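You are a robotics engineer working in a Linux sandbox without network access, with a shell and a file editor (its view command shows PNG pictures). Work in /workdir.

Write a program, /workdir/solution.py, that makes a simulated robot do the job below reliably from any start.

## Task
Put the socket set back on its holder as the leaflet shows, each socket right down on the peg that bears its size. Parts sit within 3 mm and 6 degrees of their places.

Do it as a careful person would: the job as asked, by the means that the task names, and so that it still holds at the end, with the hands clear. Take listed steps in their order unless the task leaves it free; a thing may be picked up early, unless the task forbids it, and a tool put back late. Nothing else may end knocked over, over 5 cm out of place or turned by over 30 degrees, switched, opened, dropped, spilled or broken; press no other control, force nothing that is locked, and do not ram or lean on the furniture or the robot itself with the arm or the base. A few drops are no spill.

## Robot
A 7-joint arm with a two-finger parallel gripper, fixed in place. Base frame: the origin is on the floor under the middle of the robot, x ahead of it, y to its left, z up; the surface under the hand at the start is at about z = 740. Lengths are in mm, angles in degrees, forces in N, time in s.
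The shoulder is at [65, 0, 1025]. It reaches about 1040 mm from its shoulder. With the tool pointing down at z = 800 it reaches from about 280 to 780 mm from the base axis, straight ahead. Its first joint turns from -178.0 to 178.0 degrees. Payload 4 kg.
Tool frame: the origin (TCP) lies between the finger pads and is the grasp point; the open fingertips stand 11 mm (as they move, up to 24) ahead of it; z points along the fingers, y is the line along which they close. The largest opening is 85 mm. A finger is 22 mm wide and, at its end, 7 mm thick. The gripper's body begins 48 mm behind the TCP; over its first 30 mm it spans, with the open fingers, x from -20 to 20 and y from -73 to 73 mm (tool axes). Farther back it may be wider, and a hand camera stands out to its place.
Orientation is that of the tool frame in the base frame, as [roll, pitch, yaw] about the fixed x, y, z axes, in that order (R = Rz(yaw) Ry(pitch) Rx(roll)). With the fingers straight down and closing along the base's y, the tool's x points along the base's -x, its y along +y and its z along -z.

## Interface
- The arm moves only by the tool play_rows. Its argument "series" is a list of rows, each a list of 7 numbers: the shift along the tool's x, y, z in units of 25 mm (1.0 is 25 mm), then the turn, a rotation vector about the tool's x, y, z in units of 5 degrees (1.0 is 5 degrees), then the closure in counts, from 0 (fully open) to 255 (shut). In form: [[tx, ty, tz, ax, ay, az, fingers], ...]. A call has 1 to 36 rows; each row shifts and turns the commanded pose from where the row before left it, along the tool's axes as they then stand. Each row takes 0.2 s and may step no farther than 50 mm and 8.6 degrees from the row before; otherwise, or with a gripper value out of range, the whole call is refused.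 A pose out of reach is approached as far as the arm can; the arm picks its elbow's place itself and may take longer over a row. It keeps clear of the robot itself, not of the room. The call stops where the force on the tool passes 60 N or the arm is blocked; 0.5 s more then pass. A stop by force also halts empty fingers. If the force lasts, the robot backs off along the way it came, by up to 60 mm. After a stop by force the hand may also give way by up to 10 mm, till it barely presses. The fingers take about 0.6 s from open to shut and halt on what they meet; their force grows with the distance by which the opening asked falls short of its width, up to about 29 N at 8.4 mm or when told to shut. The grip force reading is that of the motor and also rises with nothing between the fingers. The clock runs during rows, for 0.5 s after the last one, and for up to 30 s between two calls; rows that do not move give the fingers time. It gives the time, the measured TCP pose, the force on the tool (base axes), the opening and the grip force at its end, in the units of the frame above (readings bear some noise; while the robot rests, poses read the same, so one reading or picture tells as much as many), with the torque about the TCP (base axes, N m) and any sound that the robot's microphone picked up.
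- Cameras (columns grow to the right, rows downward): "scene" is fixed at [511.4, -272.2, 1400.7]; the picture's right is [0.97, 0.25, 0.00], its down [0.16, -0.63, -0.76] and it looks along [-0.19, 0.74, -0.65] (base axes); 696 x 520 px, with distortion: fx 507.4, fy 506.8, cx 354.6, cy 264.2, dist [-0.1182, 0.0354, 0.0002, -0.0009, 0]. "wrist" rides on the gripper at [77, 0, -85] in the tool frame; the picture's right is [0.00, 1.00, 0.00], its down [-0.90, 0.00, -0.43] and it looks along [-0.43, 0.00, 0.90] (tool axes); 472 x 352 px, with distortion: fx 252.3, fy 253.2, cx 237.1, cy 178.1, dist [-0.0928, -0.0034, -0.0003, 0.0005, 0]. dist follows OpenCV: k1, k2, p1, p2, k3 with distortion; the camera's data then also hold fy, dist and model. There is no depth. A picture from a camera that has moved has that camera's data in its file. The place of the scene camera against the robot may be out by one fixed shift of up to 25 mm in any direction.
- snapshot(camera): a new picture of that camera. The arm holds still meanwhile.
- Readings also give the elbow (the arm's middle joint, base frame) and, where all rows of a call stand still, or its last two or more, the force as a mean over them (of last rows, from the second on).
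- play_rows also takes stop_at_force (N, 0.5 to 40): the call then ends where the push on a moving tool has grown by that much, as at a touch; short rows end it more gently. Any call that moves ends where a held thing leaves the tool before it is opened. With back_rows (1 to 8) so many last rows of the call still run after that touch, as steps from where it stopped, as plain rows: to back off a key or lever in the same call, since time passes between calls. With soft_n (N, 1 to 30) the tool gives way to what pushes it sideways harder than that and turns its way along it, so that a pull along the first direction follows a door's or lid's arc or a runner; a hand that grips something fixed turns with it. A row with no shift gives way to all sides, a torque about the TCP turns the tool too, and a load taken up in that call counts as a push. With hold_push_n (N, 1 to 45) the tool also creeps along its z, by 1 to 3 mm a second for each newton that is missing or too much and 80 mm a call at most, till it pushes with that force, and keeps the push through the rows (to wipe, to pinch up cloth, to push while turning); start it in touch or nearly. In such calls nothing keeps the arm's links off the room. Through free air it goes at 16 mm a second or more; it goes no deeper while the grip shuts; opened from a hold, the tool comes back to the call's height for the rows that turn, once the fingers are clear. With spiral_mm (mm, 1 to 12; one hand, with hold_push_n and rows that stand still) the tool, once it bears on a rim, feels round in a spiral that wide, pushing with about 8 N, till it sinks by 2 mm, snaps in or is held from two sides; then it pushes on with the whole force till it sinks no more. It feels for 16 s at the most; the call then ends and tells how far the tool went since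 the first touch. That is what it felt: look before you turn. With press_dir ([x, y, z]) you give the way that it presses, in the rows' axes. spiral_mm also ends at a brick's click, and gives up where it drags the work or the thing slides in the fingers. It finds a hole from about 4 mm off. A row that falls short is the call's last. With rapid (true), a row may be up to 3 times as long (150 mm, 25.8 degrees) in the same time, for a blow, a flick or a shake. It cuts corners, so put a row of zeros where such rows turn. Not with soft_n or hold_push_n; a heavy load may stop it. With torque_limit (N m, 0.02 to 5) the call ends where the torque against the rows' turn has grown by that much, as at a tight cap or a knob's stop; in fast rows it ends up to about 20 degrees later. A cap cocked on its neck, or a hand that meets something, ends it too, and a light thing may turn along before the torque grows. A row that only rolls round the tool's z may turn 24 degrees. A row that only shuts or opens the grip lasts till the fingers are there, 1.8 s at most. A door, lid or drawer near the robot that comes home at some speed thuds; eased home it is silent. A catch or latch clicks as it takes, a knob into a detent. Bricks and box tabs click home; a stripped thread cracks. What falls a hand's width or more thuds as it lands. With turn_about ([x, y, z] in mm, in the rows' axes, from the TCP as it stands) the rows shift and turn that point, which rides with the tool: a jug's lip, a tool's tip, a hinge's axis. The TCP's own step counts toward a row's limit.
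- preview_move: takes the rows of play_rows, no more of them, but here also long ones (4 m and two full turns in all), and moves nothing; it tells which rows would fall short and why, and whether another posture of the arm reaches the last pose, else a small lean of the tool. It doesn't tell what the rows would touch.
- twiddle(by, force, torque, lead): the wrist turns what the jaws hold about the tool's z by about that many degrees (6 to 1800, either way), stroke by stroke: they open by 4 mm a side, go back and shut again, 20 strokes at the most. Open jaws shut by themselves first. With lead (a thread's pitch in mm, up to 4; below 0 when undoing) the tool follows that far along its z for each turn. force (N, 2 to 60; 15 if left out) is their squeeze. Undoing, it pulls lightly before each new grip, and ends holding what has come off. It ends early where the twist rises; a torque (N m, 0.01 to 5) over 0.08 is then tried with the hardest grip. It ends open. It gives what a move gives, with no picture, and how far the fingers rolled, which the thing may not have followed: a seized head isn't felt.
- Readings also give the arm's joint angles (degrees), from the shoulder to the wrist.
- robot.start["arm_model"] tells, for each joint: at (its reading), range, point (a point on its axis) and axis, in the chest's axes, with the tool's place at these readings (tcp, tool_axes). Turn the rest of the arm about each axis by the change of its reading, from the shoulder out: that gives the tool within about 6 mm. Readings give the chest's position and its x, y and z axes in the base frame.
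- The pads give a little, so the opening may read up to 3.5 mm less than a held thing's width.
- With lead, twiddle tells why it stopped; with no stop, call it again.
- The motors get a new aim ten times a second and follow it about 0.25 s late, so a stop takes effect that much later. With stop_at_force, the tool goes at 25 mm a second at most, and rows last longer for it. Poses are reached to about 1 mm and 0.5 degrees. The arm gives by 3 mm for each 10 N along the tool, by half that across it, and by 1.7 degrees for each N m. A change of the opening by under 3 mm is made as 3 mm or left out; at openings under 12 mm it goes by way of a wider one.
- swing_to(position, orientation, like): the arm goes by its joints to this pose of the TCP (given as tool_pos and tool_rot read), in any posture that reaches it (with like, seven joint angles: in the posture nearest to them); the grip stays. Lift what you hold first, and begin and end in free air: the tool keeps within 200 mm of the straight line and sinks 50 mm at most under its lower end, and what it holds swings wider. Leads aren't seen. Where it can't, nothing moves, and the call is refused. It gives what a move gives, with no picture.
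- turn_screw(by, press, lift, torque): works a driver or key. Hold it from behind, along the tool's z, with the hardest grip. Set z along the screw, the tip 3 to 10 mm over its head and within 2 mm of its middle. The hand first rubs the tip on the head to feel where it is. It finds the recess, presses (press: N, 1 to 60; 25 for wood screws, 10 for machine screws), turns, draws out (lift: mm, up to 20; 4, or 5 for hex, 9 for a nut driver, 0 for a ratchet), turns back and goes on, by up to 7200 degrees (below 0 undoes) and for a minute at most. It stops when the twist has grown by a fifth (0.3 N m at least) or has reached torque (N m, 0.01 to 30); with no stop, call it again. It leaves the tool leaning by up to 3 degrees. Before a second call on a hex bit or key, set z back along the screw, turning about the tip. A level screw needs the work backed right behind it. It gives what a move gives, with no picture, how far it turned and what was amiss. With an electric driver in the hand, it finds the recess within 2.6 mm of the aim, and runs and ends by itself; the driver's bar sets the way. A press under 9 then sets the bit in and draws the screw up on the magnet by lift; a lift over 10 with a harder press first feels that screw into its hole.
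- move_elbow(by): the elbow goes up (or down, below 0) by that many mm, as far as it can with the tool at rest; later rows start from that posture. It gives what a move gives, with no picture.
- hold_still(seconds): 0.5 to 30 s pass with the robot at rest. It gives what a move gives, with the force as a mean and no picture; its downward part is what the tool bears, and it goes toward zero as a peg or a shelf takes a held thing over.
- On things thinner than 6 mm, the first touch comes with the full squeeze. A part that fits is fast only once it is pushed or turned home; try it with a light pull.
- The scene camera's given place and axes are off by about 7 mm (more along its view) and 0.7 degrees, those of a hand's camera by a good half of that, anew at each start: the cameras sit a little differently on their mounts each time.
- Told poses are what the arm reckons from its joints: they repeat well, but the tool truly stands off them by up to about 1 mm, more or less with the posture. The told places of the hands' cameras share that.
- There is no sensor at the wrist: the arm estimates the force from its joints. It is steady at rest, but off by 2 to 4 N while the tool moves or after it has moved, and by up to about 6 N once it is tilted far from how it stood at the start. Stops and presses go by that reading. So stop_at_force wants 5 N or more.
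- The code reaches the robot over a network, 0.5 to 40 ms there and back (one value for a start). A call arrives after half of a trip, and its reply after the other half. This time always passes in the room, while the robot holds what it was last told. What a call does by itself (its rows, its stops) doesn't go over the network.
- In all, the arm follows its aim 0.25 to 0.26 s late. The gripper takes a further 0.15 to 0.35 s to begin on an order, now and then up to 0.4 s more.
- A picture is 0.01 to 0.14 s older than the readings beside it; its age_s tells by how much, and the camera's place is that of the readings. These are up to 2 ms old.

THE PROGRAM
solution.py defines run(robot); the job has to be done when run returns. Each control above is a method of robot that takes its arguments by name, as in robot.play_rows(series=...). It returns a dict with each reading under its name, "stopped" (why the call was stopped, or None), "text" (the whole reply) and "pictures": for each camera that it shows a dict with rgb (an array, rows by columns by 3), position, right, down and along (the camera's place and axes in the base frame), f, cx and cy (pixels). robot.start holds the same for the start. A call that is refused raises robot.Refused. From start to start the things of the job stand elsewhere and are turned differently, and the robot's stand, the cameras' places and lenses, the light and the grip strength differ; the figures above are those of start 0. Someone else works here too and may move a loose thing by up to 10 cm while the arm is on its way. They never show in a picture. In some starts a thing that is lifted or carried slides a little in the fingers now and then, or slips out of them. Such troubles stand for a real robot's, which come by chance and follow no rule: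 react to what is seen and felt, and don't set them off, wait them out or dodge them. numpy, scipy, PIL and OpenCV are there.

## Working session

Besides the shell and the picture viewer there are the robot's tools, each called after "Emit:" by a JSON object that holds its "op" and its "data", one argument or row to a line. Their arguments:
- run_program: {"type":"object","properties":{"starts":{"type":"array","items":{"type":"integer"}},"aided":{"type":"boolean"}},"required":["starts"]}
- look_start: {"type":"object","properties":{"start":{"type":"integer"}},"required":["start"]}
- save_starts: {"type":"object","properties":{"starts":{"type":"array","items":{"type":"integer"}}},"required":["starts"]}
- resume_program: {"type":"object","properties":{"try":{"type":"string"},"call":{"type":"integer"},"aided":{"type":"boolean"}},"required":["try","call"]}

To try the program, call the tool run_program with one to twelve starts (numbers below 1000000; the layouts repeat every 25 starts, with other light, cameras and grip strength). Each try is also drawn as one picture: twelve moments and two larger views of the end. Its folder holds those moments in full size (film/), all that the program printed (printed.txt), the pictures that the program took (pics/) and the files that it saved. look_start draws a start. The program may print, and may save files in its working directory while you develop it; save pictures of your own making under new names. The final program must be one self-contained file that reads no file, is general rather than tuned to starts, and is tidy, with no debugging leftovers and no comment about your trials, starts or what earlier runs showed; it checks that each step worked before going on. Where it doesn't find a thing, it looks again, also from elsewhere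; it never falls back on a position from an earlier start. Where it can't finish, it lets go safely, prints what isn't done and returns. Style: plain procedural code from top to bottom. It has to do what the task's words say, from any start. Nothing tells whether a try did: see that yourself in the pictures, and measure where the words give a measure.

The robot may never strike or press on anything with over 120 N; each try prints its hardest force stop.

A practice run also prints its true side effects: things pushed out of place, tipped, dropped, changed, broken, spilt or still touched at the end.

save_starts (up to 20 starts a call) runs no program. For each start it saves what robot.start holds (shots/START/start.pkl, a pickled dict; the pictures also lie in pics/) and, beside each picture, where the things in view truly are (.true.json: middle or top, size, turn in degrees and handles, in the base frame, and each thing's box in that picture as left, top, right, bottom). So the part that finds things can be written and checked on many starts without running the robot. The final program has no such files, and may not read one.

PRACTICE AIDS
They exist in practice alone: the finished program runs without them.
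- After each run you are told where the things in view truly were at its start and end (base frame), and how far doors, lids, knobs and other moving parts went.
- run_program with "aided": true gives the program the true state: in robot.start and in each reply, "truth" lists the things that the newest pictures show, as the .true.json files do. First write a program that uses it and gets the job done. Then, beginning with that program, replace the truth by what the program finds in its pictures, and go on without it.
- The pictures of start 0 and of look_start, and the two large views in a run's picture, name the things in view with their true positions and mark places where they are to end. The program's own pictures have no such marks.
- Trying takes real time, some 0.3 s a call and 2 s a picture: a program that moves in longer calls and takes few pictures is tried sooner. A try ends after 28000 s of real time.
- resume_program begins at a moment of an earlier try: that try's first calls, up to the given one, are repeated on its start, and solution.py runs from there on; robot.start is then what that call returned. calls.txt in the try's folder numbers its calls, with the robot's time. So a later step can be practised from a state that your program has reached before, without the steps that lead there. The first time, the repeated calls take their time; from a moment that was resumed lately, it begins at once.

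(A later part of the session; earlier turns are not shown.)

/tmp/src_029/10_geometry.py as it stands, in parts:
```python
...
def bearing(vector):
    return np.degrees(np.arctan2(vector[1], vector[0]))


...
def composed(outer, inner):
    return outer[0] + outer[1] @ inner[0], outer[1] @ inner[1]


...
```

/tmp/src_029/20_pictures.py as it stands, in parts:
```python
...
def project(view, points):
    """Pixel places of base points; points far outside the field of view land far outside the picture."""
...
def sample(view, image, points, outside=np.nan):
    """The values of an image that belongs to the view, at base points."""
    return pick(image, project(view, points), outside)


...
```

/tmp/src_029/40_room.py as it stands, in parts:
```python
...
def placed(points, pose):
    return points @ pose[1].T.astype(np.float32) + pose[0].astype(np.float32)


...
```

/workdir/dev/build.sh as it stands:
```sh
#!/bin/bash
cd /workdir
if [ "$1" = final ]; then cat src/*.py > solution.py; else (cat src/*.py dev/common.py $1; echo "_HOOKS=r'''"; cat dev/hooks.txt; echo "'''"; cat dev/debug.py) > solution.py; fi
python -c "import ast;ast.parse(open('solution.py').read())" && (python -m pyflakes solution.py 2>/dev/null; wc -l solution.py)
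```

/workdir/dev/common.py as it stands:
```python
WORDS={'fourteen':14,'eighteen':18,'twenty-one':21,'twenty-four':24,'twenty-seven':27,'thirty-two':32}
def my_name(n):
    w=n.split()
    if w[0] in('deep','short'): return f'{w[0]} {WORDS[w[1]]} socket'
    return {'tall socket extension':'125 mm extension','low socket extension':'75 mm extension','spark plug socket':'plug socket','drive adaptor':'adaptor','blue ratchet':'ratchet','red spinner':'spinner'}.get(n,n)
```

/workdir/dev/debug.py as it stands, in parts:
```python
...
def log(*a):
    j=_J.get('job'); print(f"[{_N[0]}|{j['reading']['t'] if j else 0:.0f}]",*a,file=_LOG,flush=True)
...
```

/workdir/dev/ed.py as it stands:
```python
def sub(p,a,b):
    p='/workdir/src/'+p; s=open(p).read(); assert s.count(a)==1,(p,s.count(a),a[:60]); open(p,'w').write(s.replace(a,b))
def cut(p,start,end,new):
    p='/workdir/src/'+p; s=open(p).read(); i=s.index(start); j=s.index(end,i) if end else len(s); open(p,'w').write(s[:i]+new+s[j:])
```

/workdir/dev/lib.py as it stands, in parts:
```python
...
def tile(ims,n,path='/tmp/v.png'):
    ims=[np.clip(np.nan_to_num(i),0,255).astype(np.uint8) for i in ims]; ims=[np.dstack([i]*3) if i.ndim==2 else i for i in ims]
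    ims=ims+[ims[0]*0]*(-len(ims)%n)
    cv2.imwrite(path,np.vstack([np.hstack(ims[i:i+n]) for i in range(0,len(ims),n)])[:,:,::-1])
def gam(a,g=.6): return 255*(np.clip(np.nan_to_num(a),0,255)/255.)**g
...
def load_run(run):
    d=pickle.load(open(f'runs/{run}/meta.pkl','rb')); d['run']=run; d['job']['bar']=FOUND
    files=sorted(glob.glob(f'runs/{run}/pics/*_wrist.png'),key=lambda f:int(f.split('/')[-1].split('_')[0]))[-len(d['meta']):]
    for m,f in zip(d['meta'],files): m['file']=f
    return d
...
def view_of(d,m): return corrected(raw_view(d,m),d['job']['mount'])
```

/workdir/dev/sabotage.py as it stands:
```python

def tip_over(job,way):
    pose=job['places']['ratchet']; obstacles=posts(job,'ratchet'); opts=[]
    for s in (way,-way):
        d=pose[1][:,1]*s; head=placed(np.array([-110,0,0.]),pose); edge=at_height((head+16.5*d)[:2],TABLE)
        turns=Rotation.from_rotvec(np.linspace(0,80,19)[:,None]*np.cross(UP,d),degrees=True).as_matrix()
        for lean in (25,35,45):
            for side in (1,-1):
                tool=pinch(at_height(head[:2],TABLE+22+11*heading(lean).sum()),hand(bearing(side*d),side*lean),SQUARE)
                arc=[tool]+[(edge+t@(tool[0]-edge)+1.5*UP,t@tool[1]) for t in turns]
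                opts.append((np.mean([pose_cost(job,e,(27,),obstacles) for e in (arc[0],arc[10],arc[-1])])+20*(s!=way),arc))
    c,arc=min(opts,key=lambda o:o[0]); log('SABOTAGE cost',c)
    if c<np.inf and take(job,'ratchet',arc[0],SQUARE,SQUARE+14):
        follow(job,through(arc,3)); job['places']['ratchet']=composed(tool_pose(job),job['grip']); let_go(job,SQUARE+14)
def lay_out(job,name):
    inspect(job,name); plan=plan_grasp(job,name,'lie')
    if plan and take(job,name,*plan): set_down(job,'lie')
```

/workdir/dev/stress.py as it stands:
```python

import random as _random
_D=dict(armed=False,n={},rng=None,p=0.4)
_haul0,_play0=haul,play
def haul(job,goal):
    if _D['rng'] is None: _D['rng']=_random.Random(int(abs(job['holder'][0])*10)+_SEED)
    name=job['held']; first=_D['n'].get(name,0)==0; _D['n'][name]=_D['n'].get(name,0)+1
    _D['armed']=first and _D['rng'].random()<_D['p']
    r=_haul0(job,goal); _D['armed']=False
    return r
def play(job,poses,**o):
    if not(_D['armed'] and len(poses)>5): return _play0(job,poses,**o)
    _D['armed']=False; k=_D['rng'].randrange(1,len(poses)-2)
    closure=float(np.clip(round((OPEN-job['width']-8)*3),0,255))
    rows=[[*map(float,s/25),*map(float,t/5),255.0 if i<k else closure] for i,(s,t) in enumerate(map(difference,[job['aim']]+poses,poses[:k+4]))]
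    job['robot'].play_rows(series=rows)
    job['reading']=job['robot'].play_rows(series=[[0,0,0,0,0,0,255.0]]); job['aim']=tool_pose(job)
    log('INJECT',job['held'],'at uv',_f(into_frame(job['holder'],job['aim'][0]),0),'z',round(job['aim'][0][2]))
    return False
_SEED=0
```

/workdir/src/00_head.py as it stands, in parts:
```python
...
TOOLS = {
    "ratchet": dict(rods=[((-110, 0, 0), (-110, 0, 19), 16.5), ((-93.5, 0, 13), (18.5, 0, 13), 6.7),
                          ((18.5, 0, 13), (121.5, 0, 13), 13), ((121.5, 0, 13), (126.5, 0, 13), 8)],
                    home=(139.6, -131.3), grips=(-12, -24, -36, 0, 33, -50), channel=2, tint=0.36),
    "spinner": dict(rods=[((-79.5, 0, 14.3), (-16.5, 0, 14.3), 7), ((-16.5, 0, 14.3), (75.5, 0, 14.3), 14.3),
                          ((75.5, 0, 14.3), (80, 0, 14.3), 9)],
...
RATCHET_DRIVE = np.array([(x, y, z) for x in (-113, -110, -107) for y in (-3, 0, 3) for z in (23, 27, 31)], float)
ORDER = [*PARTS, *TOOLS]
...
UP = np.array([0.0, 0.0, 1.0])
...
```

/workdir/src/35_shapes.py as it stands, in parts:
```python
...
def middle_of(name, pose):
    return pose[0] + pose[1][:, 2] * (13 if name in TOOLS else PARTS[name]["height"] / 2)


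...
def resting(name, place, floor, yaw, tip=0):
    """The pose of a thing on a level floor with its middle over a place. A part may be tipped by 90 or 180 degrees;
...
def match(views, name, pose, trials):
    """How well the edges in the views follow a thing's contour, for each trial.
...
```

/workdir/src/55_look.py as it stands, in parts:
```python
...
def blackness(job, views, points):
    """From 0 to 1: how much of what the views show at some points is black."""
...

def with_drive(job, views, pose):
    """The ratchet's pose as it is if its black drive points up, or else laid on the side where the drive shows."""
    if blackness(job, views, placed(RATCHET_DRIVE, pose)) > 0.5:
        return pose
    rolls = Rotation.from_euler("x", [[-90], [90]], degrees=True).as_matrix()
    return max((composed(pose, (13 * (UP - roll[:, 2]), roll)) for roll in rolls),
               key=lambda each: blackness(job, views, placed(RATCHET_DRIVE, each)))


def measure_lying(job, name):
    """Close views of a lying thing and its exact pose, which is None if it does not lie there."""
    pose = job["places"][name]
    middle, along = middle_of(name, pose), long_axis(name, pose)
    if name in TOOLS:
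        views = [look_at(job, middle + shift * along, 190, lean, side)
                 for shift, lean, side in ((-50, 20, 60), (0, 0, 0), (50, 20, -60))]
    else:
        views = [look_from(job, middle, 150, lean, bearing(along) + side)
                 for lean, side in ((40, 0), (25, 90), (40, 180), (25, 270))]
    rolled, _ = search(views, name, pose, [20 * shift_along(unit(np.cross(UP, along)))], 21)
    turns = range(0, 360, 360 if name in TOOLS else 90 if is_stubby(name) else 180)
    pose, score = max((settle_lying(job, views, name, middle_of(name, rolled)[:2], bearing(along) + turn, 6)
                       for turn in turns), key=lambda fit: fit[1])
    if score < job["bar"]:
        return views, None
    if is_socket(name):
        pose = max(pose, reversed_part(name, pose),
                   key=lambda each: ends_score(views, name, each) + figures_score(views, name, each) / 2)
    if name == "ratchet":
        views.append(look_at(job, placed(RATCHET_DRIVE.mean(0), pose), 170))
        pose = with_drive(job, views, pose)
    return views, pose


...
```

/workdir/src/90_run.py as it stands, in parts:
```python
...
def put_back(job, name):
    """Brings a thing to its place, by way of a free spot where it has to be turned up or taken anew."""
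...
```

```bash
cd /workdir && grep -v "haul HAUL" runs/032_start24/log.txt | cut -c1-170 | head -120
```

```text
[48|3426]   FIND ratchet [354.0, 442.0, 768.0] axis -47/-2 true None
[48|3426] take_stock done
[60|3446] ROLL black 0.00 -> 0.81 roll -90
[60|3446] measure_lying ratchet off home [-3.9, -10.0] z 771.2 yaw -1.7
[60|3446] measure ratchet 4 views [353.0, 443.0, 771.0] axis -47/-1 
[64|3448] turn_up NUDGE TURN False q [56.0, 16.0, -1.0, 111.0, 1.0, 28.0, -1.0]
[64|3448] plan_grasp lie tilt 0 q [87.0, -0.0, 46.0, -103.0] width 13.4 open 25.4 gap 4.1
[71|3468] take True opening 14.1 q [57.0, 46.0, 1.0, 88.0, -1.0, 46.0, -103.0]
[76|3480] bear_down 5 left 5.9 xy [0.3, 0.6] tilt 1 held
[78|3483] set_down lie q [17.0, 52.0, -20.0, 70.0, 19.0, 59.0, -12.0]
[91|3504] ROLL black 0.39 -> 0.85 roll -90
[91|3504] measure_lying ratchet off home [298.3, 54.8] z 753.0 yaw 73.2
[91|3504] measure ratchet 4 views [596.0, 277.0, 753.0] axis 28/0 
[102|3522] take True opening 12.8 q [46.0, 50.0, 3.0, 92.0, 28.0, 49.0, -126.0]
[106|3533] turn_up NUDGE TURN True q [-22.0, 62.0, -43.0, 82.0, -6.0, 63.0, -67.0]
[121|3559] ROLL black 0.99 -> 0.99 roll 0
[121|3559] measure_lying ratchet off home [313.8, 47.9] z 740.0 yaw 73.0
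[121|3559] measure ratchet 4 views [609.0, 250.0, 753.0] axis 28/0 
[125|3564] plan_grasp home tilt 0 q [73.0, -0.0, 53.0, 3.0] width 13.4 open 25.4 gap 6.4
[130|3572] take True opening 13.4 q [24.0, 54.0, -1.0, 73.0, 1.0, 52.0, 3.0]
[141|3588] bear_down 8 left 0.0 xy [-0.9, 0.3] tilt -0 held
[158|3618] ROLL black 1.00 -> 1.00 roll 0
[158|3618] measure_lying ratchet off home [-0.0, 1.0] z 752.0 yaw -0.2
[158|3618] measure ratchet 4 views [354.0, 439.0, 765.0] axis -45/0 
[162|3620] put_back ratchet True

[174|3639] ROLL black 1.00 -> 1.00 roll 0
[174|3639] measure_lying ratchet off home [-0.5, 0.8] z 752.0 yaw -0.0
[174|3639] measure ratchet 4 views [353.0, 439.0, 765.0] axis -45/0 
[178|3642] plan_grasp lie tilt 0 q [88.0, -0.0, 45.0, -103.0] width 13.4 open 25.4 gap 6.4
[185|3661] take True opening 13.4 q [58.0, 47.0, 1.0, 88.0, -1.0, 45.0, -102.0]
[191|3673] bear_down 5 left -0.1 xy [0.0, 0.9] tilt 0 held
[193|3676] set_down lie q [68.0, 55.0, -22.0, 67.0, 20.0, 62.0, -43.0]
[207|3700] ROLL black 0.69 -> 0.69 roll 0
[207|3700] measure_lying ratchet off home [-239.9, -2.4] z 740.0 yaw 93.5
[207|3700] measure ratchet 4 views [182.0, 607.0, 753.0] axis 48/0 
[211|3703] SABOTAGE cost 6.6478168948326735
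[218|3717] take True opening 12.8 q [56.0, 50.0, -4.0, 109.0, -77.0, 42.0, 149.0]
[222|3728] RECOVER
[234|3747] ROLL black 0.03 -> 0.61 roll -90
[234|3747] measure_lying ratchet off home [-252.1, -5.1] z 753.0 yaw 94.1
[234|3747] measure ratchet 4 views [162.0, 622.0, 753.0] axis 49/0 
[244|3761] take True opening 12.8 q [88.0, 66.0, -23.0, 56.0, 35.0, 83.0, 25.0]
[248|3772] turn_up NUDGE TURN True q [23.0, 65.0, -64.0, 108.0, 29.0, 21.0, 54.0]
[262|3794] ROLL black 0.68 -> 0.68 roll 0
[262|3794] measure_lying ratchet off home [-235.3, -4.1] z 740.0 yaw 94.0
[262|3794] measure ratchet 4 views [184.0, 602.0, 753.0] axis 49/0 
[266|3797] plan_grasp home tilt 0 q [70.0, -0.0, 55.0, -30.0] width 13.4 open 25.4 gap 6.4
[271|3807] take True opening 13.4 q [78.0, 56.0, -1.0, 69.0, 0.0, 55.0, -30.0]
[281|3822] bear_down 8 left 0.1 xy [0.4, 0.6] tilt -0 held
[298|3851] ROLL black 1.00 -> 1.00 roll 0
[298|3851] measure_lying ratchet off home [-1.0, 1.4] z 752.0 yaw -0.3
[298|3851] measure ratchet 4 views [353.0, 440.0, 765.0] axis -45/0 
[302|3854] put_back ratchet True

[314|3873] ROLL black 1.00 -> 1.00 roll 0
[314|3873] measure_lying ratchet off home [-0.9, 1.0] z 752.0 yaw -0.3
[314|3873] measure ratchet 4 views [353.0, 440.0, 765.0] axis -45/0 
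[318|3876] plan_grasp lie tilt 0 q [87.0, 0.0, 46.0, -104.0] width 13.4 open 25.4 gap 6.4
[325|3896] take True opening 13.4 q [60.0, 47.0, 1.0, 87.0, -1.0, 46.0, -103.0]
[331|3908] bear_down 5 left -0.1 xy [-0.0, -0.1] tilt 0 held
[333|3911] set_down lie q [69.0, 53.0, -22.0, 70.0, 20.0, 61.0, -44.0]
[347|3934] ROLL black 0.66 -> 0.66 roll 0
[347|3934] measure_lying ratchet off home [-239.7, -2.1] z 740.0 yaw 93.3
[347|3934] measure ratchet 4 views [183.0, 607.0, 753.0] axis 48/0 
[351|3937] SABOTAGE cost 5.642053706087025
[357|3946] take True opening 12.8 q [89.0, 68.0, -24.0, 54.0, 40.0, 94.0, 24.0]
[361|3958] RECOVER
[375|3980] ROLL black 0.03 -> 0.55 roll 90
[375|3980] measure_lying ratchet off home [-225.4, -3.6] z 753.0 yaw 93.8
[375|3980] measure ratchet 4 views [201.0, 587.0, 753.0] axis 49/0 
[379|3984] turn_up NUDGE TURN False q [76.0, 26.0, -1.0, 100.0, 1.0, 30.0, -1.0]
[379|3984] plan_grasp lie tilt 0 q [73.0, -0.0, 53.0, -28.0] width 13.4 open 25.4 gap 5.4
[384|3995] take True opening 13.4 q [76.0, 54.0, -1.0, 73.0, 1.0, 53.0, -28.0]
[391|4004] bear_down 5 left -0.0 xy [-0.1, -0.3] tilt 0 held
[393|4006] set_down lie q [80.0, 56.0, -9.0, 60.0, 8.0, 64.0, -5.0]
[406|4027] ROLL black 0.33 -> 0.78 roll 90
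[406|4027] measure_lying ratchet off home [-307.5, -27.1] z 753.0 yaw 129.4
[406|4027] measure ratchet 4 views [130.0, 636.0, 753.0] axis 84/0 
[417|4044] take True opening 12.8 q [65.0, 53.0, -4.0, 83.0, -24.0, 54.0, 123.0]
[421|4057] turn_up NUDGE TURN True q [107.0, 56.0, -2.0, 76.0, 44.0, 77.0, 44.0]
[433|4076] ROLL black 0.92 -> 0.92 roll 0
[433|4076] measure_lying ratchet off home [-318.7, -38.9] z 740.0 yaw 130.0
[433|4076] measure ratchet 4 views [101.0, 637.0, 753.0] axis 85/0 
[437|4079] plan_grasp home tilt 0 q [63.0, 0.0, 58.0, -2.0] width 13.4 open 25.4 gap 6.4
[442|4088] take True opening 13.4 q [87.0, 58.0, 1.0, 63.0, -1.0, 58.0, -1.0]
[453|4104] bear_down 8 left 0.0 xy [0.0, -0.1] tilt 0 held
[469|4131] ROLL black 1.00 -> 1.00 roll 0
[469|4131] measure_lying ratchet off home [0.8, 1.1] z 752.0 yaw -0.2
[469|4131] measure ratchet 4 views [355.0, 439.0, 765.0] axis -45/0 
[473|4134] put_back ratchet True
```

```bash
cd /workdir && cat > /tmp/r.py <<'E'
exec(open('dev/lib.py').read())
ims=[]
d=load_run('032_start24'); job=d['job']; print(job['bench colour'])
for call in (91,207,234,406,158):
    ms=[m for m in d['meta'] if m['call']<=call][-4:]
    pose=[m for m in d['meta'] if m['call']>call][0]['places']['ratchet']
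    up=resting('ratchet',middle_of('ratchet',pose)[:2],middle_of('ratchet',pose)[2]-13,bearing(pose[1][:,0]))
    for m in ms:
        v=view_of(d,m)
        p=project(v,placed(np.array([[-110,0,13.]]),pose))[0]
        im=cv2.imread(m['file'])[:,:,::-1]
        c=cv2.resize(cv2.getRectSubPix(im,(90,90),(float(p[0]),float(p[1]))),None,fx=3,fy=3,interpolation=cv2.INTER_CUBIC)
        for q in (project(v,placed(RATCHET_DRIVE,up))-p+44.5)*3+1: cv2.circle(c,(int(q[0]),int(q[1])),1,(255,0,0),-1)
        ims.append(gam(c,.8))
        seen=np.exp(sample(v,v['tones'],placed(RATCHET_DRIVE,pose)))-15
        print(call,np.nanmedian(seen,0),round(blackness(job,[v],placed(RATCHET_DRIVE,pose)),2),round(blackness(job,[v],placed(RATCHET_DRIVE,up)),2))
tile(ims,4)
E
python /tmp/r.py 2>&1 | grep -v Warn
```

```text
  print(call,np.nanmedian(seen,0),round(blackness(job,[v],placed(RATCHET_DRIVE,pose)),2),round(blackness(job,[v],placed(RATCHET_DRIVE,up)),2))
(np.float32(0.1558507), np.float32(110.71252))
91 [22.22 21.16 15.17] 1.0 0.18
91 [17.85 17.54 11.42] 0.8 0.0
91 [nan nan nan] 0.0 0.0
91 [13.04 12.05  8.36] 0.74 0.61
207 [29.2  27.56 22.94] 1.0 1.0
207 [98.79 94.21 84.1 ] 0.35 0.35
207 [43.36 43.11 37.87] 0.3 0.3
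207 [16.01 15.52 11.27] 1.0 1.0
234 [27.22 25.62 21.41] 1.0 0.02
234 [57.1  52.76 42.94] 0.22 0.1
234 [50.65 49.76 39.87] 0.37 0.0
234 [15.58 15.54 11.52] 0.7 0.01
406 [27.69 29.95 25.01] 0.55 0.02
406 [18.81 18.04 14.01] 0.72 0.0
406 [12.45 11.15  6.13] 0.84 0.0
406 [21.58 20.58 16.31] 1.0 0.63
158 [25.18 23.76 19.6 ] 1.0 1.0
158 [24.22 23.77 18.87] 1.0 1.0
158 [6.56 6.1  5.57] 1.0 1.0
158 [27.03 25.39 20.98] 1.0 1.0
```

View /tmp/v.png

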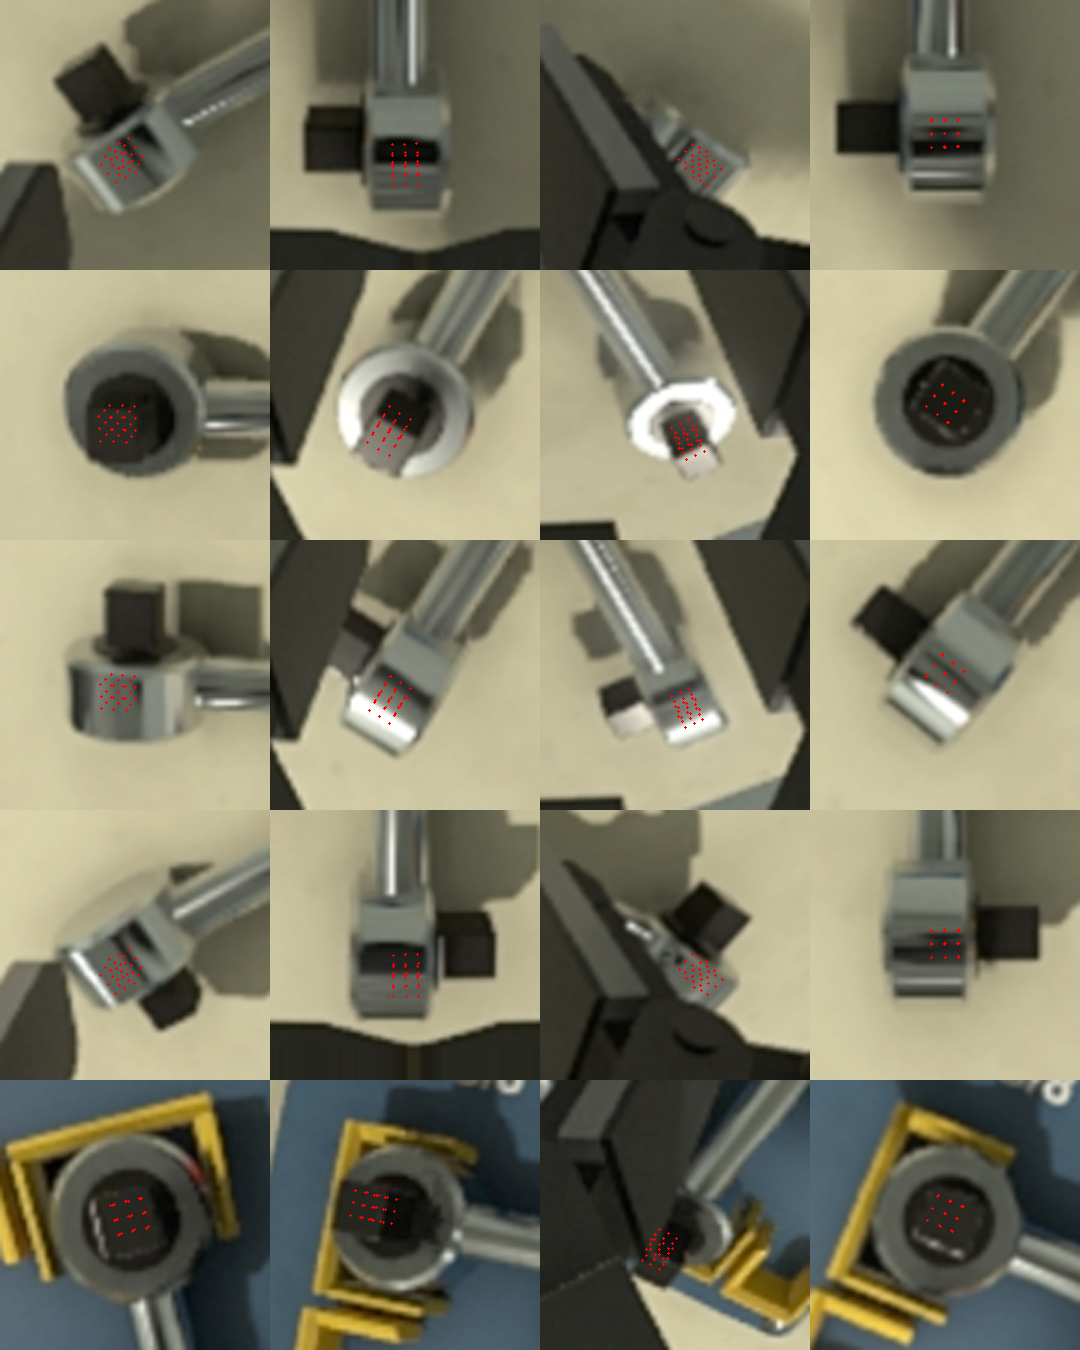

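```bash
cd /workdir && cat > /tmp/e.py <<'E'
exec(open('dev/ed.py').read())
cut('55_look.py','def with_drive(','def measure_lying','''def with_drive(job, views, pose):
    """The ratchet's pose, or that pose rolled onto a side if its black drive shows there more clearly than on top."""
    rolls = Rotation.from_euler("x", [[0], [-90], [90]], degrees=True).as_matrix()
    return max((composed(pose, (13 * (UP - roll[:, 2]), roll)) for roll in rolls),
               key=lambda each: blackness(job, views, placed(RATCHET_DRIVE, each)) + 0.05 * each[1][2, 2])


''')
E
python /tmp/e.py; cat > /tmp/r.py <<'E'
exec(open('dev/lib.py').read())
import re,os
res={}
for f in sorted(glob.glob('runs/02[2-9]*/log.txt')+glob.glob('runs/03*/log.txt')):
    run=f.split('/')[1]
    calls=[(int(re.match(r'\[(\d+)',l).group(1)),l) for l in open(f) if 'measure_lying ratchet off home' in l]
    if not calls or not os.path.exists(f'runs/{run}/meta.pkl'): continue
    d=load_run(run); job=d['job']
    for c,l in calls[:14]:
        ms=[m for m in d['meta'] if m['call']<=c][-(4 if run>='030' else 3):]
        nxt=[m for m in d['meta'] if m['call']>c]
        if not nxt or 'ratchet' not in nxt[0]['places']: continue
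        pose=nxt[0]['places']['ratchet']
        up=resting('ratchet',middle_of('ratchet',pose)[:2],middle_of('ratchet',pose)[2]-13,bearing(pose[1][:,0])) if pose[1][2,2]<.5 else pose
        vs=[view_of(d,m) for m in ms]
        s=[blackness(job,vs,placed(RATCHET_DRIVE,composed(up,(13*(UP-r[:,2]),r)))) for r in Rotation.from_euler("x", [[0], [-90], [90]], degrees=True).as_matrix()]
        res.setdefault(run,[]).append(round(100*(s[0]+.05-max(s[1:]))))
for k,v in res.items(): print(k,v)
E
python /tmp/r.py
```

```text
022_start0 [80, 80, 76, 81, 49]
022_start1 [48, 72, 70, 66, 68, 62, 63, 71, 66, 58, 66, 68, 71, 72]
022_start4 [76, 61]
022_start6 [45, 75, 63]
022_start7 [66, 82, 84, 86, 85, 81, 83, 84, 84, 86, 83, 86, 77, 82]
022_start8 [76, 65, 67, 69, 65, 65, 64, 62, 68, 59, 71, 55, 51]
024_start1 [36, 52]
024_start6 [51, 60]
024_start7 [75, 64]
024_start8 [70, 50]
025_start1 [59, 59, 69]
026_start11 [68, 55]
026_start13 [78, 65]
026_start18 [64, 57]
026_start2 [74, 74]
028_start1 [44, 61]
028_start18 [80, 66]
028_start5 [63, 67]
028_start6 [65, 63]
028_start7 [65, 65]
028_start8 [71, 63]
029_start12 [72, 28, 45, 74]
029_start14 [76, 67]
029_start15 [69, 72]
029_start16 [67, 62]
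029_start17 [72, 69]
029_start19 [76, 58]
029_start20 [74, 63]
029_start24 [71, -88, -36, -95, -49, -95, -39, -95, -47, -95, -47, -95, -49, -95]
030_start24 [-91, -46, -60, -61, -68, -76, -57, -59, -76, -78, -66, -39, -70, -70]
031_start24 [-91, -49, -35, -32, -55, -61, -42, -22, -23, -62, -61, -67, -52]
032_start24 [-78, -40, 77, 76, 69, 43, -52, 39, 74, 57, 42, -47, -41, 77]
```

```bash
cd /workdir && cat > /tmp/x.py <<'E'

_D['p']=1.0
_haul1=haul
def haul(job,goal):
    if job['held'] not in TOOLS: _D['n'][job['held']]=1
    return _haul1(job,goal)
_real=run
def run(robot):
    _real(robot); job=_J['job']
    if len(job['done'])<len(ORDER): return
    for k in range(2):
        for name in TOOLS:
            log('CALL ROUND',k,name)
            job['done'].discard(name); job['tried']=[]; lay_out(job,name); _D['n'][name]=0
            if not put_back(job,name): return
            job['done'].add(name)
    log('CALL ALL ROUNDS DONE')
E
cat dev/stress.py dev/sabotage.py /tmp/x.py > dev/toolstress.py; dev/build.sh dev/toolstress.py
```

```text
2103 solution.py
```

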